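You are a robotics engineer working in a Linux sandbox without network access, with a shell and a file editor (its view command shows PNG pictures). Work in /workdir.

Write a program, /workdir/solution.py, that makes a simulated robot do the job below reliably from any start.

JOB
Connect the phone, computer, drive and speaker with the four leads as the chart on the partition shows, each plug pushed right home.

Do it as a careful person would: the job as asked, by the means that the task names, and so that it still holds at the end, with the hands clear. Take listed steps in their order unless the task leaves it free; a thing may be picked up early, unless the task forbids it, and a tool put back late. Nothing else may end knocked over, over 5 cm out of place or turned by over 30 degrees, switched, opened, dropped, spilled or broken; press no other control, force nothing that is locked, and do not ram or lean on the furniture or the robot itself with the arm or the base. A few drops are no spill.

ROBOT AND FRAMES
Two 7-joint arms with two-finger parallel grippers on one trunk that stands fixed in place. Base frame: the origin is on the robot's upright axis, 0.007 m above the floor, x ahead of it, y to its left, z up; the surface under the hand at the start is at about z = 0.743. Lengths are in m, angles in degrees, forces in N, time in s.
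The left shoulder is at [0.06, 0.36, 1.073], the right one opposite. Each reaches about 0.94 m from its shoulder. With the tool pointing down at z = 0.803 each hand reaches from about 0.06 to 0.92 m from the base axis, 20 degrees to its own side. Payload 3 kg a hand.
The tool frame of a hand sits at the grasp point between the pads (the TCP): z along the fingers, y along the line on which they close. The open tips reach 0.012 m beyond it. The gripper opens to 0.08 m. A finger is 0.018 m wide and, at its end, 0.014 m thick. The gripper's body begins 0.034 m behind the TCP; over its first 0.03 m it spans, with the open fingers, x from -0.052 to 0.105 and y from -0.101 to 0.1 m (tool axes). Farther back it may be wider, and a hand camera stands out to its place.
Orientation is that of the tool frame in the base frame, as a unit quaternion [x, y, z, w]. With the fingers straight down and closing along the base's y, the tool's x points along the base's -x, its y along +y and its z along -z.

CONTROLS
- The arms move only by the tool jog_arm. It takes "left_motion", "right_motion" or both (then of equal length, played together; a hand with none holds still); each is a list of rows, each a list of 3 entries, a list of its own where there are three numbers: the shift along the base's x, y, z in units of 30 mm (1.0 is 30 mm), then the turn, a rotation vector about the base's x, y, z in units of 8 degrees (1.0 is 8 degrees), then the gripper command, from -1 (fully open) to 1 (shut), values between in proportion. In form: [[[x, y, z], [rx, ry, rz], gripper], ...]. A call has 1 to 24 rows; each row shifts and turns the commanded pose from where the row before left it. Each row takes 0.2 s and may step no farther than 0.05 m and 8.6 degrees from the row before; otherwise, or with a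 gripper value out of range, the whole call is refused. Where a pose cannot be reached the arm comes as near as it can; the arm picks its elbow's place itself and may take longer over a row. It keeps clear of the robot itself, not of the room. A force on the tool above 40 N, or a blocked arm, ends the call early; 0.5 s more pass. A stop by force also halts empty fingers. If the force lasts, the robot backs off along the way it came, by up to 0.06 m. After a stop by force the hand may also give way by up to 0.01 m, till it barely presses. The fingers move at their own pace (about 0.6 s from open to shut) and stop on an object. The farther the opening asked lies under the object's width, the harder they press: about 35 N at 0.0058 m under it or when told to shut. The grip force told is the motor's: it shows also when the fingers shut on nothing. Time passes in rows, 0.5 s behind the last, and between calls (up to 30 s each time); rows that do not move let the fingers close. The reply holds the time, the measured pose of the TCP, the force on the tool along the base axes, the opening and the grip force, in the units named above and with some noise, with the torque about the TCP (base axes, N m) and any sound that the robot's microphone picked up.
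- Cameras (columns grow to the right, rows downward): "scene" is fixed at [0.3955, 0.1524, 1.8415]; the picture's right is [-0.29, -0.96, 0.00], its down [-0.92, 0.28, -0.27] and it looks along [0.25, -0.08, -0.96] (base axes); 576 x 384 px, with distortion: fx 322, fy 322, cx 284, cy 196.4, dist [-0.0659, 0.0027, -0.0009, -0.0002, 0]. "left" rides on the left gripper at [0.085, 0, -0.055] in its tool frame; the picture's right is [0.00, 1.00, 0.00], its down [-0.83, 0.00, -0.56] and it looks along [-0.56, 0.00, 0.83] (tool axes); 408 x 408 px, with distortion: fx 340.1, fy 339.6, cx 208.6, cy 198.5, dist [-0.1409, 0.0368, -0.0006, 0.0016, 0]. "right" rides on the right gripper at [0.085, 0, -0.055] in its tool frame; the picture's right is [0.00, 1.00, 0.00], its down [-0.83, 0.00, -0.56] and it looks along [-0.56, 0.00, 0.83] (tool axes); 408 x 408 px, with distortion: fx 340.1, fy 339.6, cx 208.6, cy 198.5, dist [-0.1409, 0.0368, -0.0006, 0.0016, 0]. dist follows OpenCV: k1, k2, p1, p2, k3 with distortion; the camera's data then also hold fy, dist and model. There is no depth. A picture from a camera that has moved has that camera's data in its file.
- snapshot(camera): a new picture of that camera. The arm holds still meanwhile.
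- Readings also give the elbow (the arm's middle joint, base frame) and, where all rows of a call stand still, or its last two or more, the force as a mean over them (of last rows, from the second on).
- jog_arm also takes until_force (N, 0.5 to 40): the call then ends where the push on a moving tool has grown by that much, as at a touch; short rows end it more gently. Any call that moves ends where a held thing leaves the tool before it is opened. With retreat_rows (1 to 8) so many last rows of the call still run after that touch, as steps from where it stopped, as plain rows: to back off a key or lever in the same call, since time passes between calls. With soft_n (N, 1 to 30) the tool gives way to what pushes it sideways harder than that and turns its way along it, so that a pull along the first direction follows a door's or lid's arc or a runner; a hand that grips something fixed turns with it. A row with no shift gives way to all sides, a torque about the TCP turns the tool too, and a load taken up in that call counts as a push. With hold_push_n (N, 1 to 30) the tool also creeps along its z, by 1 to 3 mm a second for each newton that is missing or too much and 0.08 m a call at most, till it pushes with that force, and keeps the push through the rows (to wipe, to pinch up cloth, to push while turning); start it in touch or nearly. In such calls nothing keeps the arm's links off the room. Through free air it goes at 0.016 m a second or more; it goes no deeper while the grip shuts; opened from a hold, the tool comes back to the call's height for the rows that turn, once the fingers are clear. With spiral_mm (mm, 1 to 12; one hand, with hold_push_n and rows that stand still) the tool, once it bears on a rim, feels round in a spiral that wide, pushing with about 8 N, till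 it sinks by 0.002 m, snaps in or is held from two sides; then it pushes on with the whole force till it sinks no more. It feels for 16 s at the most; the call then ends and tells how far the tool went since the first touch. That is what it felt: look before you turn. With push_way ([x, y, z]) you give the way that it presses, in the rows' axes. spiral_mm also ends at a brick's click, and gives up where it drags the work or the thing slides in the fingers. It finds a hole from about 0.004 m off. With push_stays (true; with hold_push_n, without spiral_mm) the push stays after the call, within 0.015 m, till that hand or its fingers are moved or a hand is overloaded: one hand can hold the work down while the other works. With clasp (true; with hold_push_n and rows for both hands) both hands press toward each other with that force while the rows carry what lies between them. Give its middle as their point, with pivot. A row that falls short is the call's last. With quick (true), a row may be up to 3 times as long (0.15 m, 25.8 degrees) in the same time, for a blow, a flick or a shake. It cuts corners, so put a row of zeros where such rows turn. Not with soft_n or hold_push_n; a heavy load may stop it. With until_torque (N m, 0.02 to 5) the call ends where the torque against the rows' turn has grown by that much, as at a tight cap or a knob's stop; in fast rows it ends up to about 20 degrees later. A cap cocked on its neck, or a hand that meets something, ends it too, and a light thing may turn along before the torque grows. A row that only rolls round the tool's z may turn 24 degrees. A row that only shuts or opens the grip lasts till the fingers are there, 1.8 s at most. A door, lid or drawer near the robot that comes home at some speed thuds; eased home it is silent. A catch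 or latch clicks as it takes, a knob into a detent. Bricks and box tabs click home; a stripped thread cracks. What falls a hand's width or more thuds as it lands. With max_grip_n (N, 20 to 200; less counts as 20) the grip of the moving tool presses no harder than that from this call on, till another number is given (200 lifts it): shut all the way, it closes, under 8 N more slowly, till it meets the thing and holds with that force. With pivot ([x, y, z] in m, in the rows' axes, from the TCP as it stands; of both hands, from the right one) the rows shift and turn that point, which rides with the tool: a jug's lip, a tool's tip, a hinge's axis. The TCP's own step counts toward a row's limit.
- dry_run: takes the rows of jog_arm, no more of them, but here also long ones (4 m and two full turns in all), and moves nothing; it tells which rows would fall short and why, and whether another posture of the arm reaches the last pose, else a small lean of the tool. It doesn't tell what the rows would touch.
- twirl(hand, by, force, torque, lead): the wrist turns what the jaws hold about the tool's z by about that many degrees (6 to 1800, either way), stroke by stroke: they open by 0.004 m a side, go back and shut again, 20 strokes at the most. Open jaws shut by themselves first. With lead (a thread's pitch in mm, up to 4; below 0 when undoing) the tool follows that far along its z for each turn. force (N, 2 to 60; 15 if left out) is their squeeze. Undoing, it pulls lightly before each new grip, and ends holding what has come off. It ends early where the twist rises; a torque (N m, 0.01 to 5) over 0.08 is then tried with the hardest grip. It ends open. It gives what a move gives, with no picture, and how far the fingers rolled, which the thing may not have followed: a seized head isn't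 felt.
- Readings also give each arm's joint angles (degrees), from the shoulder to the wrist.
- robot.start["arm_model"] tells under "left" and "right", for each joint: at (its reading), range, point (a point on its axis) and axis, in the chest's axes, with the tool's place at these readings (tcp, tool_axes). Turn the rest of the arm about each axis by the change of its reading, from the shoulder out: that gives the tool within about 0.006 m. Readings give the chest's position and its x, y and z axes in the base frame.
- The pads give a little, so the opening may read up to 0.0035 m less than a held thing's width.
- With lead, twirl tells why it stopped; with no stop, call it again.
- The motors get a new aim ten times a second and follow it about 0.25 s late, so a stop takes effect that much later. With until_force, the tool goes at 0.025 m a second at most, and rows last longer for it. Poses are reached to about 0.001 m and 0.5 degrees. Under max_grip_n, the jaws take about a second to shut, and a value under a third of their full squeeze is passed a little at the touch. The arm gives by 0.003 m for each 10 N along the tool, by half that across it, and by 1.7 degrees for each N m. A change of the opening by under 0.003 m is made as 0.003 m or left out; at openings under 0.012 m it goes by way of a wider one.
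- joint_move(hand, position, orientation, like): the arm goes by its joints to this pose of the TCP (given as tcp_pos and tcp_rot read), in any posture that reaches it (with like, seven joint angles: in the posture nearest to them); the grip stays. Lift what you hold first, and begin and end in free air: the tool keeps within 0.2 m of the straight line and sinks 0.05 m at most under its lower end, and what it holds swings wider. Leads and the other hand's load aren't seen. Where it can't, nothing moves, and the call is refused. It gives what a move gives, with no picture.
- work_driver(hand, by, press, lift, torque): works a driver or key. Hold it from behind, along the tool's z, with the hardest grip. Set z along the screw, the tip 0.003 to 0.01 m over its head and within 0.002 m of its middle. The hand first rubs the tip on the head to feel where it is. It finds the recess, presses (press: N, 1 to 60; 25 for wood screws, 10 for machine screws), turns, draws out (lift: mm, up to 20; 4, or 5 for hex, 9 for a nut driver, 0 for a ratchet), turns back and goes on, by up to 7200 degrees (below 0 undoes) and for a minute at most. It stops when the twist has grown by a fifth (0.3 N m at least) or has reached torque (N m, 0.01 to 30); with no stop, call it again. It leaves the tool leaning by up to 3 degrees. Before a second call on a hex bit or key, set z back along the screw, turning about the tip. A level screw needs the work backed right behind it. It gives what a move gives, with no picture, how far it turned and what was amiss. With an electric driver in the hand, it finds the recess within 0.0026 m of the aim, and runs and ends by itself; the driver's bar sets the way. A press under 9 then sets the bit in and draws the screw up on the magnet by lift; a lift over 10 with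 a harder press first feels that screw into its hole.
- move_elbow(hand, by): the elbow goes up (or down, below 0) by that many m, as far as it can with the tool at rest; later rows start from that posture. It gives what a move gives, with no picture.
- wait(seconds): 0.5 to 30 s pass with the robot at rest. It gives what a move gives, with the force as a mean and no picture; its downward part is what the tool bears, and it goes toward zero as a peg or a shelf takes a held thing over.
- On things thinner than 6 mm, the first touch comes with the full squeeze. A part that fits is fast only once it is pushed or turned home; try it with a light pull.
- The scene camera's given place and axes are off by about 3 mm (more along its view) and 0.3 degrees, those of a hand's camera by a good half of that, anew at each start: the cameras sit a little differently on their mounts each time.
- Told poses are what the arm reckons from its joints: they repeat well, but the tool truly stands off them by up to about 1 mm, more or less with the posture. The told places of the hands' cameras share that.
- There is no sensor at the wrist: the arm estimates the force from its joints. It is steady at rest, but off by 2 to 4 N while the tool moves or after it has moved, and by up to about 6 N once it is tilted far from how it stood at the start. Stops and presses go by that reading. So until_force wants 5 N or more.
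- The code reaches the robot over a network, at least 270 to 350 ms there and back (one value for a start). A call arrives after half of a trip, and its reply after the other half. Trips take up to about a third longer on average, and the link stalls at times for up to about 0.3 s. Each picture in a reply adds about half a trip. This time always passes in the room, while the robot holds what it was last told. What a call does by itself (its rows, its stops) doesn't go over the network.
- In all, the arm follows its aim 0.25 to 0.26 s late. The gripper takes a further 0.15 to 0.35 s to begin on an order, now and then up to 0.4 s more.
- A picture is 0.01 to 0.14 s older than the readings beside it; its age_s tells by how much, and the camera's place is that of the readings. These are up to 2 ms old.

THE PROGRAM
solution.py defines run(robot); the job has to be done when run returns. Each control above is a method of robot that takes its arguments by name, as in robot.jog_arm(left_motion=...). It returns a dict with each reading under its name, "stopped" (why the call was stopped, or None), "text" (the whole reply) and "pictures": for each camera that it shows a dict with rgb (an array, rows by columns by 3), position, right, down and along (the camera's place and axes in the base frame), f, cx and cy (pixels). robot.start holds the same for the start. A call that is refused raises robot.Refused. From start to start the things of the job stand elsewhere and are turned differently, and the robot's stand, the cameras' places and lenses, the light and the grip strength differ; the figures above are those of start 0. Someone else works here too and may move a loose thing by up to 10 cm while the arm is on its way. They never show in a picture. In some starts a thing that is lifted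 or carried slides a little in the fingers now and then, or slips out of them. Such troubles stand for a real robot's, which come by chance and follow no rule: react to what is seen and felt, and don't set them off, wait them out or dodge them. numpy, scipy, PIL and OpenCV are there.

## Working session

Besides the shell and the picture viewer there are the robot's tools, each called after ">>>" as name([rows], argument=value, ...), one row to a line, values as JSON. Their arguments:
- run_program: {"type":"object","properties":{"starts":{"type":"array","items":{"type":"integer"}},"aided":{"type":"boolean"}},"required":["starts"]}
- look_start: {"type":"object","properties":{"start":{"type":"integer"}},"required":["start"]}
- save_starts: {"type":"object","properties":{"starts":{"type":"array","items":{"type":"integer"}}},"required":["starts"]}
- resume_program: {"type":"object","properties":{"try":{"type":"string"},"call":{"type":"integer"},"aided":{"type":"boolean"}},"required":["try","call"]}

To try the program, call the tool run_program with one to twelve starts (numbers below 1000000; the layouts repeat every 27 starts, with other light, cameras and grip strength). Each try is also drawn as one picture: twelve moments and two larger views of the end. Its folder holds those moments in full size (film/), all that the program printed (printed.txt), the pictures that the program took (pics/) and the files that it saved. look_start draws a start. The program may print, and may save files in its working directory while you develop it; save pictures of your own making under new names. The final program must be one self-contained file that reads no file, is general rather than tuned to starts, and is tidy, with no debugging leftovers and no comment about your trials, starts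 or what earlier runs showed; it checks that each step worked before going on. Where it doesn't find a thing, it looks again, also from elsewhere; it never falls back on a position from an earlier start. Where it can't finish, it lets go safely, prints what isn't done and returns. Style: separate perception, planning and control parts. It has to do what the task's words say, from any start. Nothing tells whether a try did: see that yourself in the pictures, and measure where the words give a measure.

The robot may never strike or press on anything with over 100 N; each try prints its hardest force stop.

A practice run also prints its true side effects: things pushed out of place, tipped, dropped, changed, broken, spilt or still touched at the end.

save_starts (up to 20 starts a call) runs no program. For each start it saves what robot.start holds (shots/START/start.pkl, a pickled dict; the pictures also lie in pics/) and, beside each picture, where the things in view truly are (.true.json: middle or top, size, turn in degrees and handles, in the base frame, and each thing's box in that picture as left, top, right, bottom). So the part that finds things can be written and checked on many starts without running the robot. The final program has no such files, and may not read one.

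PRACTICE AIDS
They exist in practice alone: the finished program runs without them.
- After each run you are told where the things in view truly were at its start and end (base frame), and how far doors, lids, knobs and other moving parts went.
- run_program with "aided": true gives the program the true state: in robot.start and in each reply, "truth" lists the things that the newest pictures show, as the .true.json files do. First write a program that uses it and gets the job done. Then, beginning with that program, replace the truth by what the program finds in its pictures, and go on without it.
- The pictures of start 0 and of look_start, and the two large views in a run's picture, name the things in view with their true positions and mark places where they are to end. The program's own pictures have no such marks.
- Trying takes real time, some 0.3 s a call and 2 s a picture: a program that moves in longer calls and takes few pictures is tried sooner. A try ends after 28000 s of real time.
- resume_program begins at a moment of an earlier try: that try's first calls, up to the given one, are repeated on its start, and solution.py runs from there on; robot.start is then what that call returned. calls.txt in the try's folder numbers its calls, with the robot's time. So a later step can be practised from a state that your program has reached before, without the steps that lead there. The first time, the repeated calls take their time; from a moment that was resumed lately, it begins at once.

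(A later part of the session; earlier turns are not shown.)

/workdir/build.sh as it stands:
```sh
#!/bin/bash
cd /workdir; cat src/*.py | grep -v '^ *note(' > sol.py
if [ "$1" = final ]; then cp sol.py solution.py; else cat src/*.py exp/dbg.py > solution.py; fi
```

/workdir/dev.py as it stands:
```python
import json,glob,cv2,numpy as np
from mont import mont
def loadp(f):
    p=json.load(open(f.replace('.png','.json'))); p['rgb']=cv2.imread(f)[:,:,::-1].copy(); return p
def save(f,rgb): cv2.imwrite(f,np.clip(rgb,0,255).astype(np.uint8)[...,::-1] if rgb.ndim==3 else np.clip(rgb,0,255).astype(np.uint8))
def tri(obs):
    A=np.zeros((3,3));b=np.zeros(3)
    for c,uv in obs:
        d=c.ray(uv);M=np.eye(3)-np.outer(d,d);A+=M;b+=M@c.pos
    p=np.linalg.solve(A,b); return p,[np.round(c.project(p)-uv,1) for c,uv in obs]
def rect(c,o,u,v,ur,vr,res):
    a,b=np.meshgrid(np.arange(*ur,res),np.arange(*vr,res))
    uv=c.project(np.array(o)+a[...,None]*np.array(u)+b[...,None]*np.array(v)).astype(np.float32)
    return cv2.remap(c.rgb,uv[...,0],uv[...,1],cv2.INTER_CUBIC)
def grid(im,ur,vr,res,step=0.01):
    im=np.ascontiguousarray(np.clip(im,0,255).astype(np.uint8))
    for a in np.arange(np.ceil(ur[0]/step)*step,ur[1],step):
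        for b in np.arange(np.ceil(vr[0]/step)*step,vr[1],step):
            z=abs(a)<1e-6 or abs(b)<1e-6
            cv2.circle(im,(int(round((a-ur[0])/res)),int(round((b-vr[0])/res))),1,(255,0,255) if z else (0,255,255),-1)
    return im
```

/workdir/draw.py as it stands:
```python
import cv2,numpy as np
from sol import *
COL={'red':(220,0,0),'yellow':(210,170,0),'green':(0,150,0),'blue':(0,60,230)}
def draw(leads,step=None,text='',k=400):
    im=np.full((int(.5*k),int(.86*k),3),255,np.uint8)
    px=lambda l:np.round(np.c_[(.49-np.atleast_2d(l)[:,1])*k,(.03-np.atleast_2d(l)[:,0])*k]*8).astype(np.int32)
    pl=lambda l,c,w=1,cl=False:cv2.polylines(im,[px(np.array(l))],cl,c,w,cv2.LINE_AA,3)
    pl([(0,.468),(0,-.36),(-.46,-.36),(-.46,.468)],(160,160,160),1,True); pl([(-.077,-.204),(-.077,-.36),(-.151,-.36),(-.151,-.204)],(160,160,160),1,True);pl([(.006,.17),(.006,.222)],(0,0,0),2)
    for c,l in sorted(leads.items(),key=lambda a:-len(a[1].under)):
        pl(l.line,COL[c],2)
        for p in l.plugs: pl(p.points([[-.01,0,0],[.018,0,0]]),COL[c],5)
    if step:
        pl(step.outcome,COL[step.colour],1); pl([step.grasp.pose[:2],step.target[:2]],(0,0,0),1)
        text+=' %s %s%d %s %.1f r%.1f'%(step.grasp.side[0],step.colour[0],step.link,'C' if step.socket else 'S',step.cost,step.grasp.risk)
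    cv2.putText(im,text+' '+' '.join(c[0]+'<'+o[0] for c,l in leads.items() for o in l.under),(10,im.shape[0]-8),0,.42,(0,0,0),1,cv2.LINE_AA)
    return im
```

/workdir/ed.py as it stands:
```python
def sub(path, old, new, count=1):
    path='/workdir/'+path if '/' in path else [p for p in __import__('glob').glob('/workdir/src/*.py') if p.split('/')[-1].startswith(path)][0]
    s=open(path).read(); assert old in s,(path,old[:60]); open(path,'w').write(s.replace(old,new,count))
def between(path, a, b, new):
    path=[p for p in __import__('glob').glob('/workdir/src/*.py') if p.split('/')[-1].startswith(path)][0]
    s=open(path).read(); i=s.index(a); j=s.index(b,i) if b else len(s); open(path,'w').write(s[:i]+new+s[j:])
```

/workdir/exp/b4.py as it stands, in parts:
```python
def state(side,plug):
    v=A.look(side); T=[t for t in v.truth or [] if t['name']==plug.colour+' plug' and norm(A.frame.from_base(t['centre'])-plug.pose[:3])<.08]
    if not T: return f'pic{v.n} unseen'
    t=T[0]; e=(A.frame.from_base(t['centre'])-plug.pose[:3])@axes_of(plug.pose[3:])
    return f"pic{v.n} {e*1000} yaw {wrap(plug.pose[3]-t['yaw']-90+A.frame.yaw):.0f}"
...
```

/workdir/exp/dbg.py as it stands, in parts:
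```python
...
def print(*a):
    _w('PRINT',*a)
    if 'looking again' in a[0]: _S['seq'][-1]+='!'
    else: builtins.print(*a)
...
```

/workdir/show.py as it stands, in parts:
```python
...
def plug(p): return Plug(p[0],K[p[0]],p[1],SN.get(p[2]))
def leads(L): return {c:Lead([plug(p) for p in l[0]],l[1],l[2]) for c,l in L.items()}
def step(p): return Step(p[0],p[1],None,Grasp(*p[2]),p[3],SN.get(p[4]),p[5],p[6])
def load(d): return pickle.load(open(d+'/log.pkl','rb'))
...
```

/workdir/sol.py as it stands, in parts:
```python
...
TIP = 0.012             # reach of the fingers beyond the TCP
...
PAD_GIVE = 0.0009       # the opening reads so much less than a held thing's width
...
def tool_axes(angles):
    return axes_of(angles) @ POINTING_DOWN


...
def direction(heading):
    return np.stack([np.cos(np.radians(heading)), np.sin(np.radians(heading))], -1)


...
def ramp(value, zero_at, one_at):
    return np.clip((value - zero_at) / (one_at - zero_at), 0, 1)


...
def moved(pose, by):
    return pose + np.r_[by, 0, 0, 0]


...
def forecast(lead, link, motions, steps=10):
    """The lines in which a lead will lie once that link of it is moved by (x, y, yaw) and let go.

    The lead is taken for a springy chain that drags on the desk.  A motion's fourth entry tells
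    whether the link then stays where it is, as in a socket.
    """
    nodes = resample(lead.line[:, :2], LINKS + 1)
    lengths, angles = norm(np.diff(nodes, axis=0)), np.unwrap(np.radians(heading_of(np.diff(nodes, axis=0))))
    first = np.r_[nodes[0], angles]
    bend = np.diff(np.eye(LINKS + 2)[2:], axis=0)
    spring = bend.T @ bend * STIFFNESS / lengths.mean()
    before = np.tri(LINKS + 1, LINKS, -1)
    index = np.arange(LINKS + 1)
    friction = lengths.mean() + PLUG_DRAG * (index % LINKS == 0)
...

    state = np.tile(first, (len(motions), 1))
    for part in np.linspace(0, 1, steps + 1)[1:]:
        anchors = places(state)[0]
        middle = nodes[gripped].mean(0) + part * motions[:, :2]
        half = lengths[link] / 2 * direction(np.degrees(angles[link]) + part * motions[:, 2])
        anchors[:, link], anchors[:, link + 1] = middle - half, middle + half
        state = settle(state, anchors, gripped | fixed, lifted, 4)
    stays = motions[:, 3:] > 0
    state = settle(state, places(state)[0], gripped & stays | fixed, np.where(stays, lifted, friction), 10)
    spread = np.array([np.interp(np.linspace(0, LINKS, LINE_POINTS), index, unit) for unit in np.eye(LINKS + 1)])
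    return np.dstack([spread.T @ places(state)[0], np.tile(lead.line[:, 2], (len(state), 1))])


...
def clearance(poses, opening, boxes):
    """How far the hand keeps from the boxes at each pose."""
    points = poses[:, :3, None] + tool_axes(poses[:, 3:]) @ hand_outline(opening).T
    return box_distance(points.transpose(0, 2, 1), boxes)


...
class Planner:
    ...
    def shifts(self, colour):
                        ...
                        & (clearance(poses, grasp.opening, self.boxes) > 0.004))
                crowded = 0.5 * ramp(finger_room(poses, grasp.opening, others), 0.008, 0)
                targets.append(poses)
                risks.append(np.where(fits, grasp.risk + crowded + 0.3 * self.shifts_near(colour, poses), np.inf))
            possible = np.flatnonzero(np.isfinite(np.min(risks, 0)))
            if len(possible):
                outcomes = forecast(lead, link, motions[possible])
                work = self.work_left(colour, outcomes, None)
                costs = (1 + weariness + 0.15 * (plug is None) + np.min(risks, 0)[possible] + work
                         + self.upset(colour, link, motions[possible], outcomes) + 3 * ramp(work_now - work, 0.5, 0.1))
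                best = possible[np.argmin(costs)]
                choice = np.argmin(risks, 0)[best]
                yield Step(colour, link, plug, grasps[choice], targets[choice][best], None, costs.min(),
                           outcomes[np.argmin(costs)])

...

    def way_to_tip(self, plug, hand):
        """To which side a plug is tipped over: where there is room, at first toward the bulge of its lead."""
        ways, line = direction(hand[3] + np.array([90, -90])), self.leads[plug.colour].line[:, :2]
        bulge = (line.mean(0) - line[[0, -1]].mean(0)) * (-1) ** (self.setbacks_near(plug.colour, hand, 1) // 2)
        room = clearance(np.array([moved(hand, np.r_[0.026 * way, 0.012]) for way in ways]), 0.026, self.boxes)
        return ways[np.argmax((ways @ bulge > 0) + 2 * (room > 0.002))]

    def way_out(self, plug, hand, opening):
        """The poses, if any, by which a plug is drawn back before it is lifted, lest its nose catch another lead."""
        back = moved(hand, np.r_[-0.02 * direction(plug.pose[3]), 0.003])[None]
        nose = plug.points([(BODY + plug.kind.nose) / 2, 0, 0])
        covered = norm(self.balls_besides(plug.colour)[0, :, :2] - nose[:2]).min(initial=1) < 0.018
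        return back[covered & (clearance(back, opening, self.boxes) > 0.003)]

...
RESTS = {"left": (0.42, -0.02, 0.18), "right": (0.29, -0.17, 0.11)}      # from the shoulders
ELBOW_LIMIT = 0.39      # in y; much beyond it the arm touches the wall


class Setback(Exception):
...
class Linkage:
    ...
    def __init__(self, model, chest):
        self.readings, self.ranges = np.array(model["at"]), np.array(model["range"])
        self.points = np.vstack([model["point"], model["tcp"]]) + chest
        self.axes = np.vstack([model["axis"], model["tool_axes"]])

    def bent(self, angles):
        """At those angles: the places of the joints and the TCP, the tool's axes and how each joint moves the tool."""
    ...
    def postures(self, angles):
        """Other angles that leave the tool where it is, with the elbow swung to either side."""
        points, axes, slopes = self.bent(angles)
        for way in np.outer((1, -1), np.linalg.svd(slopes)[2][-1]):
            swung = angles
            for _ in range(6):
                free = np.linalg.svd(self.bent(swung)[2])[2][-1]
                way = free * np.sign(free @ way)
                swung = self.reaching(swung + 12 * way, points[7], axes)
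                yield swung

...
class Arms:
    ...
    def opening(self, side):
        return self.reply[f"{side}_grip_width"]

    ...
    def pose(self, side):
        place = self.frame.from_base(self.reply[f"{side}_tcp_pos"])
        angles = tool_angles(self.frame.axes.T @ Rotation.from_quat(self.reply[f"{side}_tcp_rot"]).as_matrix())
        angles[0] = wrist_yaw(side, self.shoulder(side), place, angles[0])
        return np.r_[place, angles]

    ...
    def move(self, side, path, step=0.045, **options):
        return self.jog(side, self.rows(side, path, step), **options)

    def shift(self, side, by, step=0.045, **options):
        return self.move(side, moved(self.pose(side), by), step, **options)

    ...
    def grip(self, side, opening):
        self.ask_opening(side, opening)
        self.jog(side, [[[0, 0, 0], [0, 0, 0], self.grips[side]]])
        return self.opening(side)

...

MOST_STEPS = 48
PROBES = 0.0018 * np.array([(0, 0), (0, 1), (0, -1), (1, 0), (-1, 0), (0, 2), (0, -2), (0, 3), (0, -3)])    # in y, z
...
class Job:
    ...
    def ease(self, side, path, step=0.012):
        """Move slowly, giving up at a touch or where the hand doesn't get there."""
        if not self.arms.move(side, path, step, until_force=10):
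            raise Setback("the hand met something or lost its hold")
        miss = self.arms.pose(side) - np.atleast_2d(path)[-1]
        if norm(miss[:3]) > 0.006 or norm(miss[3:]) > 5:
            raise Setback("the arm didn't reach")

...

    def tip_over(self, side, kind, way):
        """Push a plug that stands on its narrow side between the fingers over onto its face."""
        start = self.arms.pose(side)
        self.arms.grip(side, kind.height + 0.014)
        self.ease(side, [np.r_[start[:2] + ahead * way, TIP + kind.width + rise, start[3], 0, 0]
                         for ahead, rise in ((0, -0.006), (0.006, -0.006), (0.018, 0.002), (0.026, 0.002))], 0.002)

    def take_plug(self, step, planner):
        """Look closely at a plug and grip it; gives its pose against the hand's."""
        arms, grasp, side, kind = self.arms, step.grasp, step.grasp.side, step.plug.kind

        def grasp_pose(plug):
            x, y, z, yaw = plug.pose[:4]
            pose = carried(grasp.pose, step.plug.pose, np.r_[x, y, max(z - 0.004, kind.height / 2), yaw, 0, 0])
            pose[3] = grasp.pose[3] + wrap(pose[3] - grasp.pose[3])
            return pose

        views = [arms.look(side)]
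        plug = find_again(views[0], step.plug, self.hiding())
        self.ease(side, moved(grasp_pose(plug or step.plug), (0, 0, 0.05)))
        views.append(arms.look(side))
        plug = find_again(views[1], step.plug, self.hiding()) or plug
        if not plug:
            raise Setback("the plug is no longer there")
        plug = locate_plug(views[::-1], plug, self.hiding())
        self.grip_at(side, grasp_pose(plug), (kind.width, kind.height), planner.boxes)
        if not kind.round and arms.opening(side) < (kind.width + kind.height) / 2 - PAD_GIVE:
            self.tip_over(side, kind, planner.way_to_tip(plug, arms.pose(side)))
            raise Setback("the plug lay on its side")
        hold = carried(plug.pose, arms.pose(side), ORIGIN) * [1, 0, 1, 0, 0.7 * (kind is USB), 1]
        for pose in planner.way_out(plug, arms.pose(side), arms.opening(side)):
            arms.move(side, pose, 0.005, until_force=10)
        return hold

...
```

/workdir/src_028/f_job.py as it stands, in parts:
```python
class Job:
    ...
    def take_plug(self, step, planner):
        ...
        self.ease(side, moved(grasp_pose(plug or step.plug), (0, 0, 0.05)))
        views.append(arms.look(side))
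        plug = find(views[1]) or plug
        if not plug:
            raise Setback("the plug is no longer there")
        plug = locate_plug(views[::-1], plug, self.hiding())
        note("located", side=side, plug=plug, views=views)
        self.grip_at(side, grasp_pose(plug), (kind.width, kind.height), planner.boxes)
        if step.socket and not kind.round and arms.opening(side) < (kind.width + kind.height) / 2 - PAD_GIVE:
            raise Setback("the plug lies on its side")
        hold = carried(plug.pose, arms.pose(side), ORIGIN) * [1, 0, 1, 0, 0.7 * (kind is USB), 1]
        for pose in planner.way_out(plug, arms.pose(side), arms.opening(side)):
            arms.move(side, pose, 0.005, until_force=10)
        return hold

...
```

View /workdir/tmp/m.png

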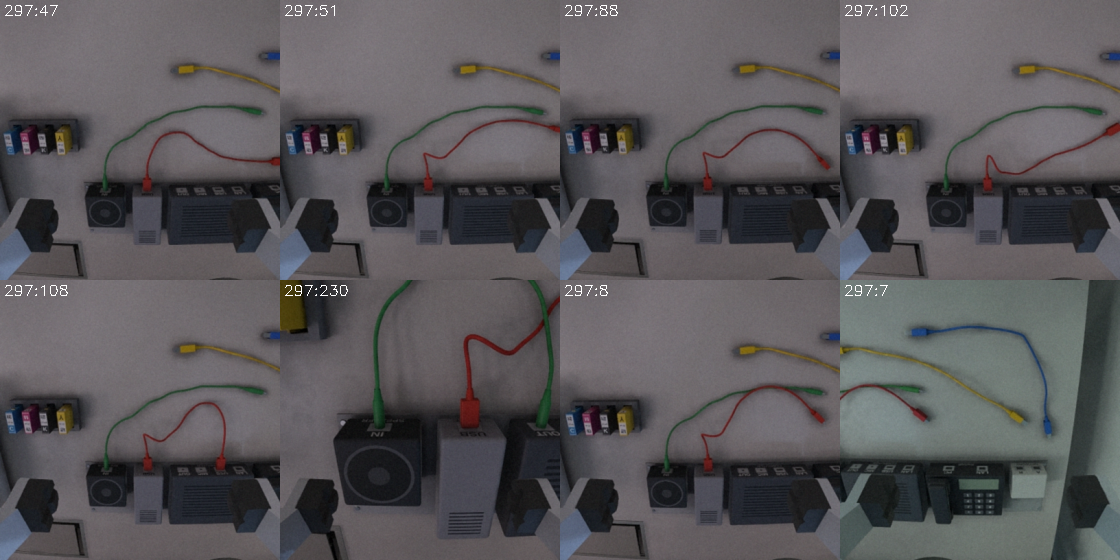

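```bash
cd /workdir && cat show.py | head -30; cat t_bend.py; cat ed.py; grep -n "forecast(" *.py src/*.py | grep -v "^sol"
```

```text
import pickle,sys,glob
from draw import *
from dev import save,mont
SN={s.name:s for s in SOCKETS};K={'red':USB,'yellow':LAN,'blue':LAN,'green':JACK}
def plug(p): return Plug(p[0],K[p[0]],p[1],SN.get(p[2]))
def leads(L): return {c:Lead([plug(p) for p in l[0]],l[1],l[2]) for c,l in L.items()}
def step(p): return Step(p[0],p[1],None,Grasp(*p[2]),p[3],SN.get(p[4]),p[5],p[6])
def load(d): return pickle.load(open(d+'/log.pkl','rb'))
def files(d): return sorted(glob.glob(d+'/pics/*.png'),key=lambda f:int(f.split('/')[-1].split('_')[0]))[2:]
def pic(d,n): return cv2.imread(files(d)[n])[:,:,::-1].copy()
def views(d,r): return [View({**p,'rgb':pic(d,n)},Frame(*r['frame']),m,o) for p,n,m,o,_ in r['views']]
if __name__=='__main__':
    d='runs/'+sys.argv[1]
    if len(sys.argv)>2:
        ims=[pic(d,int(n)) for n in sys.argv[2:]]
        for i,n in zip(ims,sys.argv[2:]): cv2.putText(i,n,(5,20),0,.6,(255,255,255),2)
        save('tmp/m.png',mont(ims,min(4,len(ims))))
    else: save('tmp/p.png',mont([draw(leads(r['leads']),step(r['plan']) if 'plan' in r else None,str(r['step'])) for r in load(d) if r['tag']=='plan'],5))
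import pickle,glob
from sol import *
def en(l):
    a=np.unwrap(np.radians(heading_of(np.diff(resample(l[:,:2],17),axis=0)))); return (np.diff(a)**2).sum()
R=[]
for d in sorted(glob.glob('runs/01[39]_start*')):
    A=pickle.load(open(d+'/log.pkl','rb')); L=[r for r in A if r['tag']=='plan' and 'plan' in r]; bad={r['step'] for r in A if r['tag']=='setback'}
    for r,n in zip(L,L[1:]):
        c,link,g,tg,so,cost,out=r['plan']
        if r['step'] in bad or c not in n['leads']: continue
        ns=sum(p[2] is not None for p in r['leads'][c][0]); l0=r['leads'][c][1]; real=n['leads'][c][1]
        dev=min(norm((out-x)[:,:2]).max() for x in (real,real[::-1]))
        i=link*6+3; m=(out[i]-l0[i])[:2]
        back=max(m@((l0[j]-l0[i])[:2])/norm((l0[j]-l0[i])[:2]) for j in (i-20,i+20) if 0<=j<97)
        R.append((int(d[-3:]),r['step'],bool(so),ns,link in(0,15),en(l0),en(out),en(real),dev,back))
R=np.array(R); np.set_printoptions(suppress=True,precision=2,linewidth=200)
for name,m in (('shift',R[:,2]==0),('first',(R[:,2]==1)&(R[:,3]==0))):
    X=R[m]; print(name,len(X),'E0',np.percentile(X[:,5],(10,50,90)),'Ep',np.percentile(X[:,6],(10,50,90)),'Er',np.percentile(X[:,7],(10,50,90)))
    for lo,hi in ((0,.5),(.5,1),(1,1.5),(1.5,2),(2,9)):
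        Y=X[(X[:,6]>=lo)&(X[:,6]<hi)]
        if len(Y): print('  Ep',lo,len(Y),'dev',np.percentile(Y[:,8],(50,90))*1000)
    for lo,hi in ((-1,0),(0,.04),(.04,.08),(.08,.14),(.14,1)):
        Y=X[(X[:,9]>=lo)&(X[:,9]<hi)]
        if len(Y): print('  back',lo,len(Y),'dev',np.percentile(Y[:,8],(50,90))*1000,'Er',np.percentile(Y[:,7],(50,90)))
print(R[(R[:,8]>.11)&((R[:,3]==0)|(R[:,2]==0))])
def sub(path, old, new, count=1):
    path='/workdir/'+path if '/' in path else [p for p in __import__('glob').glob('/workdir/src/*.py') if p.split('/')[-1].startswith(path)][0]
    s=open(path).read(); assert old in s,(path,old[:60]); open(path,'w').write(s.replace(old,new,count))
def between(path, a, b, new):
    path=[p for p in __import__('glob').glob('/workdir/src/*.py') if p.split('/')[-1].startswith(path)][0]
    s=open(path).read(); i=s.index(a); j=s.index(b,i) if b else len(s); open(path,'w').write(s[:i]+new+s[j:])
t_fc.py:29:        o=sol.forecast(*s[3:6])[0]; ln=s[6]
t_rod.py:7:    a,b,l,m=c; P=Plug('red',USB,np.zeros(6)); q=forecast(Lead([P,P],a),l,np.array([m]))[0]
t_rod.py:14:t=time.time();P=Plug('red',USB,np.zeros(6));forecast(Lead([P,P],cases[0][0]),0,np.random.randn(500,4)*[.1,.1,30,1]);print(time.time()-t)
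src/d1_rod.py:16:def forecast(lead, link, motions, steps=10):
src/d2_plan.py:274:                outcomes = forecast(lead, link, motions)
src/d2_plan.py:310:                outcomes = forecast(lead, link, motions[possible])
```

```bash
cd /workdir && python3 - <<'EOF'
from ed import *
sub('d1','''    """The lines in which a lead will lie once that link of it is moved by (x, y, yaw) and let go.

    The lead is taken for a springy chain that drags on the desk.  A motion's fourth entry tells
    whether the link then stays where it is, as in a socket.
''','''    """The lines in which a lead will lie once that link of it is moved by (x, y, yaw) and let go,
    and the sharpest bend between two of its links while it is held there.

    The lead is taken for a springy chain that drags on the desk.  A motion's fourth entry tells
    whether the link then stays where it is, as in a socket.
''')
sub('d1',"    stays = motions[:, 3:] > 0\n","    sharpest = np.degrees(np.abs(np.diff(state[:, 2:])).max(1))\n    stays = motions[:, 3:] > 0\n")
sub('d1',"np.tile(lead.line[:, 2], (len(state), 1))])","np.tile(lead.line[:, 2], (len(state), 1))]), sharpest")
sub('d2',"outcomes = forecast(lead, link, motions)\n","outcomes, _ = forecast(lead, link, motions)\n")
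sub('d2',"outcomes = forecast(lead, link, motions[possible])","outcomes, sharpest = forecast(lead, link, motions[possible])")
EOF
./build.sh; cat > t_sharp.py <<'EOF'
from show import *
import sol
R=[]
for d in sorted(sum((glob.glob(f'runs/{r}_start*') for r in sys.argv[1:]),[])):
    for r in load(d):
        if r['tag']!='plan' or 'plan' not in r: continue
        c,link,g,tg,so,cost,out=r['plan']; L=leads(r['leads'])[c]; ns=sum(bool(p.socket) for p in L.plugs)
        m=np.r_[(tg-g[1])[[0,1,3]],0]; _,s=sol.forecast(L,link,np.array([m,[0,0,0,0]]))
        R.append((int(d[-3:]),r['step'],bool(so),ns,link,m[2],*s))
R=np.array(R); np.set_printoptions(suppress=True,precision=0,linewidth=200)
for n,m in (('conn',R[:,2]==1),('shift free',(R[:,2]==0)&(R[:,3]==0)),('shift seated',(R[:,2]==0)&(R[:,3]==1))):
    X=R[m]; print(n,len(X),np.percentile(X[:,6],(10,50,75,90,100)),np.percentile(X[:,6]-X[:,7],(10,50,75,90,100))); print(X[np.argsort(-X[:,6])[:8]])
EOF
python3 t_sharp.py 028 030
```

```text
conn 234 [17. 24. 31. 35. 44.] [-3.  7. 13. 17. 27.]
[[297.  14.   1.   1.  15. -79.  44.  50.]
 [206.  17.   1.   1.  15. -66.  43.  68.]
 [203.  14.   1.   1.  15. -73.  43.  35.]
 [297.  11.   1.   1.  15. -95.  42.  47.]
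 [206.  16.   1.   0.   0. -78.  42.  30.]
 [299.  16.   1.   1.  15.  83.  40.  20.]
 [297.  45.   1.   1.  15. -82.  39.  19.]
 [297.  37.   1.   1.  15. 106.  39.  11.]]
shift free 163 [11. 22. 29. 33. 44.] [-3.  5. 13. 20. 29.]
[[212.   3.   0.   0.   2.  75.  44.  44.]
 [303.   0.   0.   0.  13.  75.  41.  12.]
 [212.   2.   0.   0.  12.  75.  40.  22.]
 [203.   0.   0.   0.   3.  75.  40.  14.]
 [203.   3.   0.   0.   0.  35.  38.  37.]
 [306.   5.   0.   0.  12. -35.  37.  34.]
 [309.   2.   0.   0.  13. -75.  36.  11.]
 [206.   2.   0.   0.  12. -75.  36.   8.]]
shift seated 25 [ 23.  31.  40.  56. 107.] [-1.  6. 14. 27. 48.]
[[297.  20.   0.   1.   8.  75. 107.  60.]
 [308.  11.   0.   1.  13. -35.  64.  36.]
 [297.   9.   0.   1.   5.  75.  62.  23.]
 [297.  16.   0.   1.   9. -35.  48.  50.]
 [300.   8.   0.   1.   8.  35.  43.  19.]
 [215.   5.   0.   1.   8. -75.  43.  17.]
 [309.   3.   0.   1.   8.   0.  40.  22.]
 [203.   7.   0.   1.  15.  75.  39.  37.]]
```

```bash
cd /workdir && python3 - <<'EOF'
from ed import *
sub('d2','''                costs = (1 + weariness + 0.15 * (plug is None) + np.min(risks, 0)[possible] + work
''','''                kinking = 2.5 * ramp(sharpest - max(sharpest.min(), 20), 18, 38)
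                costs = (1 + weariness + 0.15 * (plug is None) + np.min(risks, 0)[possible] + kinking + work
''')
between('d2',"    def way_to_tip(","    def way_out(",'''    def way_to_tip(self, step, above):
        """The side to which a hand above a plug has room to tip it over, if any; the two sides take turns."""
        turns = self.wiring[step.colour].index(step.socket) + sum(
            earlier.colour == step.colour and not worked for earlier, worked in self.history if earlier.socket)
        ways = direction(above[3] + 180 * turns + np.array([90, -90]))
        room = clearance(np.array([moved(above, np.r_[0.025 * way, -0.012]) for way in ways]), 0.012, self.boxes)
        return next(iter(ways[room > 0]), None)

''')
between('f',"    def tip_over(","    def take_plug(",'''    def tip_over(self, step, planner):
        """Lay a plug that was gripped on its side flat: one finger draws its top over, the other presses it down."""
        arms, side, kind = self.arms, step.grasp.side, step.plug.kind
        hand = arms.pose(side)
        tip = hand[:3] + TIP * tool_axes(hand[3:])[:, 2]
        above = np.r_[tip[:2], TIP + kind.height + 0.013, hand[3], 0, hand[5]]
        way = planner.way_to_tip(step, above)
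        if way is None:
            return
        arms.grip(side, kind.width + 0.009)
        self.ease(side, [np.r_[hand[:2], above[2], hand[3:]], moved(above, np.r_[-0.005 * way, 0])], 0.004)
        arms.grip(side, kind.height)
        arms.shift(side, (0, 0, -0.017), 0.001, until_force=5)
        top, drop = arms.pose(side), kind.width - kind.height
        stroke = ((0.008, 0.0007), (0.011, 0.0015), (0.018, drop), (0.030, drop))
        arms.move(side, [moved(top, np.r_[ahead * way, -down]) for ahead, down in stroke], 0.001, until_force=15)

''')
sub('f','''        if not kind.round and arms.opening(side) < (kind.width + kind.height) / 2 - PAD_GIVE:
            self.tip_over(side, kind, planner.way_to_tip(plug, arms.pose(side)))
''','''        if step.socket and not kind.round and arms.opening(side) < (kind.width + kind.height) / 2 - PAD_GIVE:
            self.tip_over(step, planner)
''')
sub('f','MOST_STEPS = 48','MOST_STEPS = 70')
sub('e','''        points, axes, slopes = self.bent(angles)
        for way in np.outer''','''        if abs(angles[0]) > 90:         # the same shape of the arm, with the shoulder unwound
            angles = angles * [1, -1, 1, 1, 1, 1, 1] - 180 * np.sign(angles) * [1, 0, 1, 0, 0, 0, 0]
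        points, axes, slopes = self.bent(angles)
        for way in np.outer''')
sub('e','''        self.readings, self.ranges = np.array(model["at"]), np.array(model["range"])
''','''        self.readings, self.ranges = np.array(model["at"]), np.array([SHOULDER_RANGE, *model["range"][1:]])
''')
sub('e','''ELBOW_LIMIT = 0.39      # in y; much beyond it the arm touches the wall
''','''ELBOW_LIMIT = 0.39              # in y; much beyond it the arm touches the wall
SHOULDER_RANGE = (-90, 90)      # of the first joint; wound farther, it keeps the elbow from coming upright
''')
EOF
sed -n '108,118p' runs/030_start298/log.txt | cut -c1-200; sed -n '24,33p' runs/030_start305/log.txt | cut -c1-200; grep -B14 "didn't go in" runs/030_start{298,301,302,304}/log.txt | grep -v "tuck\|down\|risen\|socket" | cut -d- -f2- | cut -c1-130
```

```text
  eased 0.0 [-2.1 -2.4 -6.2] snap 
  risen [67] {'free': 'True', 'snag': 'None'} [ 0.4 -0.8 -1.4] {'snap'} False
#12 t=826 [68, 69] left yellow0 -> network B grasp [-279.  204.   13.   62.    0.   10.] risk 0.01 cost 4.52
  tuck  {'was': '[  1.5  -7.9  23.  158.2  21.5  31.7  65.5]', 'ask': '[ 41.9  -7.9 -19.3 158.7  10.8  30.2  73.1]', 'now': '[36.9, -7.5, -14.0, 158.5, 12.3, 30.3, 72.0]', 'gain': 'left'}
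  located [70, 71] [-277.3  208.     6.    62.1    0.    -0. ] ERR [-1.7  0.3  1. ] -0.9 tilt 90
  STOP 6 stopped in row 7 (left hand): the force on the tool passed its limit at 40 N (the readings are from after the stop); the commanded pose is now the measured one
  down [ 0.5 -0.5 -0.9] True J [ 52.  23. -24. 153. -12.   5. 101.] elbow 0.23
  socket  {'off': [0.0, 0.8, -0.7], 'match': 951.5}
  hold [72] [  2.   -7.  -10.2] seen [  3.7   0.7  -9.4   0.2 -10. ] 0.89 w 0.0133 ERR [-0.3 -0.3  1.9] 0.0 tilt 92
  probe  {'depth': 9.0, 'off': [0.0, 0.0], 'lean': 10.2, 'at': [0.3, 0.3]} [-0.3 -0.8 -1.3]  True
  push 4.2 [-10.4  -0.8  -0.3] 
  risen [18] {'free': 'True', 'snag': '-37.609181724554006'} [-0.6  0.4 -0.9] {'snap'} False
  risen [19] {'free': 'True', 'snag': 'None'} [-0.7  0.1 -0.5] {'snap'} False
#3 t=202 [20, 21] left blue8 -> [-339.  223.   12. -126.    0.    0.] grasp [-319.  258.   12.  -91.    0.    0.] risk 0.03 cost 9.48
  tuck  {'was': '[  4.2 -10.3  24.1 163.8  -6.5  28.6 -61.5]', 'ask': '[ 43.   -9.7 -18.  163.2 -21.   30.3 -51.3]', 'now': '[41.4, -9.7, -16.2, 163.2, -20.6, 30.2, -51.4]', 'gain': 'left'}
  STOP 6 stopped in row 8 (left hand): the force on the tool passed its limit at 40 N (the readings are from after the stop); the commanded pose is now the measured one
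  down [ 0.8 -0.   0.5] True J [ 32.  18.  -2. 161.  17.   1. -83.] elbow 0.30
  risen [23] {'free': 'True', 'snag': 'None'} [-1.2 -0.3 -0.7] {'snap'} False
#4 t=251 [24, 25] left blue15 -> [-160.  271.   12.   75.    0.    0.] grasp [-172.  295.   12.   -0.    0.    0.] risk 0.00 cost 9.54
  located [26, 27] [-168.2  296.2    6.    -0.4    0.    -0. ] ERR [ 2.7  0.8 -3.4] 0.8 tilt 90
  down [0.3 0.1 0.1] True J [ 13.  27.   1. 138.  -2.  15.  11.] elbow 0.35
  located [35, 36] [-117.8  230.7    5.    85.6    0.    -0. ] ERR [-0.9  0.4  1. ] -0.4 tilt 90
  hold [37] [ 2.3 -7.9 -9.7] seen [  3.9   0.6  -9.4  -0.8 -11.2] 0.86 w 0.0161 ERR [-0.6 -0.2  1.4] -0.3 tilt 90
  probe  {'depth': 0.6, 'off': [0.0, 0.0], 'lean': 9.7, 'at': [-0.2, 0.3]} [-0.2 -0.6  0.1]  True
  probe  {'depth': 1.5, 'off': [0.0, 1.8], 'lean': 9.7, 'at': [0.1, -0.1]} [ 0.5 -1.  -1.1]  True
  probe  {'depth': -1.7, 'off': [0.0, -1.8], 'lean': 9.7, 'at': [-0.5, 0.1]} [ 1.  -0.5 -0.9]  True
  probe  {'depth': -0.2, 'off': [1.8, 0.0], 'lean': 9.7, 'at': [-1.0, 0.2]} [ 2.9 -2.5 -2.1]  True
  probe  {'depth': -1.7, 'off': [-1.8, 0.0], 'lean': 9.7, 'at': [-0.9, 0.3]} [-0.2 -0.6 -1.4]  True
  probe  {'depth': -1.5, 'off': [0.0, 3.6], 'lean': 9.7, 'at': [-0.4, -0.5]} [-0.9 -0.3 -0.7]  True
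  probe  {'depth': -1.8, 'off': [0.0, -3.6], 'lean': 9.7, 'at': [-0.9, -0.3]} [-0.2 -0.7 -0.8]  True
  probe  {'depth': -1.5, 'off': [0.0, 5.4], 'lean': 9.7, 'at': [0.4, -0.2]} [-0.8  0.2 -1.1]  True
  probe  {'depth': -1.6, 'off': [0.0, -5.4], 'lean': 9.7, 'at': [-0.6, -0.7]} [-1.6  0.8 -1.9]  True
runs/030_start298/log.txt:PRINT red lead: the plug didn't go in; looking again
-
#9 t=586 [50, 51] left red15 -> computer USB grasp [-92. 104.  13.  31.   0.  10.] risk 1.07 cost 7.87
  located [52, 53] [-88.7 109.4   5.   30.1   0.   -0. ] ERR [-1.2  0.3  1. ] 0.1 tilt 90
  hold [54] [  5.6 -10.   -9.7] seen [ 11.2   0.4 -13.4  -0.3  -8.6] 0.84 w 0.0161 ERR [-1.9 -0.2  0.4] 0.0 tilt 90
  probe  {'depth': 0.2, 'off': [0.0, 0.0], 'lean': 9.7, 'at': [0.2, -0.2]} [ 0.1  0.6 -1.6]  True
  probe  {'depth': 0.2, 'off': [0.0, 1.8], 'lean': 9.7, 'at': [0.0, -0.1]} [ 0.4 -0.1 -2.1]  True
  probe  {'depth': -2.3, 'off': [0.0, -1.8], 'lean': 9.7, 'at': [0.6, -0.4]} [-1.  -0.9 -2.2]  True
  probe  {'depth': -1.9, 'off': [1.8, 0.0], 'lean': 9.7, 'at': [0.0, -0.5]} [-0.5 -1.1 -1.3]  True
  probe  {'depth': -2.3, 'off': [-1.8, 0.0], 'lean': 9.7, 'at': [-0.4, -0.4]} [-1.3 -0.6 -1. ]  True
  probe  {'depth': 0.5, 'off': [0.0, 3.6], 'lean': 9.7, 'at': [0.3, 0.0]} [ 0.5 -1.3 -0.2]  True
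  probe  {'depth': -2.1, 'off': [0.0, -3.6], 'lean': 9.7, 'at': [-0.3, -0.6]} [-0.4 -0.1 -0.3]  True
  probe  {'depth': -2.3, 'off': [0.0, 5.4], 'lean': 9.7, 'at': [0.1, -0.1]} [ 0.5 -0.6 -1.3]  True
  probe  {'depth': -1.8, 'off': [0.0, -5.4], 'lean': 9.7, 'at': [-0.4, -0.2]} [ 0.3 -0.5 -1.6]  True
runs/030_start298/log.txt:PRINT red lead: the plug didn't go in; looking again
-
#7 t=392 [39, 40] left red15 -> computer USB grasp [-97. 231.  17.  70.  -7.  10.] risk 0.16 cost 7.71
  located [41, 42] [-95.5 233.2   5.   70.5   0.   -0. ] ERR [-1.   1.   0.6] -0.1 tilt 90
  hold [43] [  1.  -11.2  -9.9] seen [  5.1   0.8 -14.    6.5  -9.4] 0.91 w 0.016 ERR [-1.5 -0.4  0.3] 0.6 tilt 90
  probe  {'depth': 0.5, 'off': [0.0, 0.0], 'lean': 9.9, 'at': [0.4, 0.2]} [-1.1  0.5 -0.3]  True
  probe  {'depth': 0.6, 'off': [0.0, 1.8], 'lean': 9.9, 'at': [0.5, -0.4]} [-0.7 -1.6 -0.6]  True
  probe  {'depth': -0.4, 'off': [0.0, -1.8], 'lean': 9.9, 'at': [-0.1, 2.1]} [-0.9 -1.1  3.2]  True
  probe  {'depth': 1.7, 'off': [1.8, 0.0], 'lean': 9.9, 'at': [-0.8, 0.0]} [-1.7 -2.7  0.1]  True
  probe  {'depth': -1.2, 'off': [-1.8, 0.0], 'lean': 9.9, 'at': [-0.2, 0.2]} [-1.6 -0.8  1.2]  True
  probe  {'depth': -1.3, 'off': [0.0, 3.6], 'lean': 9.9, 'at': [-0.1, -0.8]} [-1.7 -1.6 -0.6]  True
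  probe  {'depth': -0.9, 'off': [0.0, -3.6], 'lean': 9.9, 'at': [-0.3, -0.2]} [-1.4 -1.3  0.7]  True
  probe  {'depth': -1.2, 'off': [0.0, 5.4], 'lean': 9.9, 'at': [-0.2, -1.1]} [-3.4 -2.3  0.8]  True
  probe  {'depth': -1.1, 'off': [0.0, -5.4], 'lean': 9.9, 'at': [-0.2, 0.0]} [-0.3 -2.8  0.1]  True
runs/030_start301/log.txt:PRINT red lead: the plug didn't go in; looking again
-
  located [11, 12] [ -44.6 -122.1    5.   -87.3    0.    -0. ] ERR [-0.3 -0.1  1.1] 0.6 tilt 90
  hold [13] [  1.5 -13.3 -10. ] seen [  5.1   0.3 -15.5  -9.3 -10.4] 0.83 w 0.0162 ERR [-0.6 -0.   0.8] -0.2 tilt 90
  probe  {'depth': 1.7, 'off': [0.0, 0.0], 'lean': 10.2, 'at': [-0.1, 0.2]} [-1.1 -1.9 -3.6]  True
  probe  {'depth': 0.9, 'off': [0.0, 1.8], 'lean': 10.2, 'at': [-1.0, -0.2]} [-1.9 -1.   0.4]  True
  probe  {'depth': -2.0, 'off': [0.0, -1.8], 'lean': 10.2, 'at': [-0.7, -0.6]} [-2.3 -0.6  0.5]  True
  probe  {'depth': -1.7, 'off': [1.8, 0.0], 'lean': 10.2, 'at': [-0.6, 0.3]} [ 0.3  0.1 -1.1]  True
  probe  {'depth': -2.3, 'off': [-1.8, 0.0], 'lean': 10.2, 'at': [-0.9, 0.2]} [-1.3 -1.  -0.9]  True
  probe  {'depth': -1.7, 'off': [0.0, 3.6], 'lean': 10.2, 'at': [-1.7, 0.3]} [-2.8 -0.7 -2. ]  True
  probe  {'depth': -1.9, 'off': [0.0, -3.6], 'lean': 10.2, 'at': [-1.0, -1.4]} [-2.4  0.4  1.2]  True
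  probe  {'depth': -2.0, 'off': [0.0, 5.4], 'lean': 10.2, 'at': [-0.1, -0.5]} [-1.1 -1.2 -0.7]  True
  probe  {'depth': -2.1, 'off': [0.0, -5.4], 'lean': 10.2, 'at': [-0.7, -0.7]} [-0.3  0.2 -2.7]  True
runs/030_start302/log.txt:PRINT red lead: the plug didn't go in; looking again
-
#2 t=186 [15, 16] left red15 -> drive USB grasp [-70. -82.  13. -27.   0.  10.] risk 0.00 cost 10.83
  located [17, 18] [-67.9 -81.4   5.  -26.8   0.   -0. ] ERR [0.4 0.3 0.1] 0.1 tilt 88
  hold [19] [  1.1  -8.7 -10.1] seen [  3.6   0.6 -10.    0.4  -9.3] 0.86 w 0.0162 ERR [-0.3 -0.6 -0. ] 0.2 tilt 88
  probe  {'depth': 1.3, 'off': [0.0, 0.0], 'lean': 10.1, 'at': [-0.1, 0.4]} [-0.9 -1.9  1. ]  True
  probe  {'depth': -1.3, 'off': [0.0, 1.8], 'lean': 10.1, 'at': [0.3, -1.1]} [-1.4 -1.   1.7]  True
  probe  {'depth': -1.2, 'off': [0.0, -1.8], 'lean': 10.1, 'at': [-1.0, -0.4]} [-1.2  1.3 -1.6]  True
  probe  {'depth': -0.3, 'off': [1.8, 0.0], 'lean': 10.1, 'at': [-0.8, 0.4]} [-2.3  0.7  1.4]  True
  probe  {'depth': -1.5, 'off': [-1.8, 0.0], 'lean': 10.1, 'at': [-0.4, -0.0]} [-2.3  0.2  0.4]  True
  probe  {'depth': -0.5, 'off': [0.0, 3.6], 'lean': 10.1, 'at': [-0.6, -0.9]} [-3.  -1.  -3.1]  True
  probe  {'depth': -1.2, 'off': [0.0, -3.6], 'lean': 10.1, 'at': [-1.1, -0.0]} [0.1 0.2 0.8]  True
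  probe  {'depth': -1.4, 'off': [0.0, 5.4], 'lean': 10.1, 'at': [-0.1, -0.7]} [-1.3 -0.7 -0.6]  True
  probe  {'depth': -1.3, 'off': [0.0, -5.4], 'lean': 10.1, 'at': [-1.2, -0.8]} [-2.4 -0.3 -0.2]  True
runs/030_start302/log.txt:PRINT red lead: the plug didn't go in; looking again
-
#3 t=188 [20, 21] right red0 -> drive USB grasp [-82. -16.  17. -67.   7.  10.] risk 0.20 cost 8.88
  located [22, 23] [-81.1 -18.1   5.  -67.2   0.   -0. ] ERR [-0.6 -1.4  0.1] 0.1 tilt 90
  hold [24] [  0.8 -12.  -10. ] seen [  4.8  -1.3 -14.3  -7.6 -10.3] 0.85 w 0.0162 ERR [-1.6 -0.1  0.1] -0.6 tilt 90
  probe  {'depth': 1.7, 'off': [0.0, 0.0], 'lean': 10.1, 'at': [-0.8, -0.1]} [-0.8 -0.6 -0.8]  True
  probe  {'depth': 1.8, 'off': [0.0, 1.8], 'lean': 10.1, 'at': [-0.8, -0.8]} [-1.4  0.6 -1.4]  True
  probe  {'depth': -0.8, 'off': [0.0, -1.8], 'lean': 10.1, 'at': [0.3, -0.7]} [ 0.4 -0.7 -1.6]  True
  probe  {'depth': -0.8, 'off': [1.8, 0.0], 'lean': 10.1, 'at': [0.5, -0.8]} [-2.1 -0.7  0.8]  True
  probe  {'depth': 1.5, 'off': [-1.8, 0.0], 'lean': 10.1, 'at': [0.3, -0.5]} [-0.9 -0.4  0.2]  True
  probe  {'depth': -1.1, 'off': [0.0, 3.6], 'lean': 10.1, 'at': [0.3, 0.1]} [-1.8 -1.8  0.1]  True
  probe  {'depth': -0.9, 'off': [0.0, -3.6], 'lean': 10.1, 'at': [0.7, 0.1]} [-1.7 -0.2  0.4]  True
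  probe  {'depth': -0.9, 'off': [0.0, 5.4], 'lean': 10.1, 'at': [0.2, 0.0]} [-1.6 -0.3  0.2]  True
  probe  {'depth': -0.8, 'off': [0.0, -5.4], 'lean': 10.1, 'at': [1.1, -0.7]} [-0.5 -1.2  1.2]  True
runs/030_start304/log.txt:PRINT red lead: the plug didn't go in; looking again
```

```bash
cd /workdir && cat > t_probe.py <<'EOF'
from show import *
from collections import defaultdict
for d in sorted(sum((glob.glob(f'runs/{r}_start*') for r in sys.argv[1:]),[])):
    D=defaultdict(list); C={}; bad=set()
    for r in load(d):
        if r['tag']=='plan' and 'plan' in r: C[r['step']]=r['plan'][0]
        if r['tag']=='probe': D[r['step']].append(round(float(r['depth'])*1e3,1))
        if r['tag']=='setback': bad.add(r['step'])
    print(d[-3:],'; '.join(f"{C[s][0]}{'!'*(s in bad)} {v}" for s,v in D.items() if len(v)>1 or C[s]=='red'))
EOF
python3 t_probe.py 028 030; grep -h "^  down" runs/030_start*/log.txt | awk '{print}' | grep -c True
```

```text
199 r [2.7]; r [2.6]
202 r [3.3]; r [1.0, 2.8]
203 r [4.8]; r [1.0, 1.8, -0.7, 2.9]
206 r [4.1]; r [3.5]
207 r [-1.1, -1.1, 0.7, 2.6]; r [3.2]
208 r [2.2]; r [3.5]
209 r [1.2, 3.6]; r [2.5]
210 r [3.5]; r [-0.4, 0.1, -0.7, -0.7, 3.6]
211 r [3.3]; r [4.8]
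212 r [-0.4, 1.4, -1.1, -0.8, 2.6]; r [0.5, -0.4, 0.0, -0.4, 4.7]
213 r [3.7]; r [1.0, 4.1]
215 r [3.4]; r [0.8, 2.7]
297 r [3.4]; r [0.8, 2.8]
298 r [1.2, -2.4, -2.1, 2.4]; r! [0.6, 1.5, -1.7, -0.2, -1.7, -1.5, -1.8, -1.5, -1.6]; r! [0.2, 0.2, -2.3, -1.9, -2.3, 0.5, -2.1, -2.3, -1.8]; r [2.8]; y [2.8, 7.7]
299 r [2.7]; r [1.1, 2.0, -0.1, -0.3, 3.4]
300 r [4.3]; r [2.6]; g [0.9, 8.7]
301 r [3.3]; r! [0.5, 0.6, -0.4, 1.7, -1.2, -1.3, -0.9, -1.2, -1.1]; r [-0.8, -1.0, 0.2, -1.1, 3.0]
302 r! [1.7, 0.9, -2.0, -1.7, -2.3, -1.7, -1.9, -2.0, -2.1]; r! [1.3, -1.3, -1.2, -0.3, -1.5, -0.5, -1.2, -1.4, -1.3]; r [-0.5, -0.0, -0.8, 2.4]; r [2.1]; y [-0.7, 6.1]
303 g [4.7, 2.4, 9.1]; r [3.8]; r [-0.1, 1.9, 0.2, -0.6, 3.8]
304 r! [1.7, 1.8, -0.8, -0.8, 1.5, -1.1, -0.9, -0.9, -0.8]; r [-0.2, 0.1, -0.5, -0.6, 2.8]; r [5.4]
305 r [3.8]; r [3.6]
306 y [3.6, 6.8]; b [1.1, 2.4, 6.4]; r [4.7]; r [0.9, 4.5]
308 r [-0.5, 2.0]; r [4.8]
309 r [1.8, 2.2]; r [3.7]
222
```

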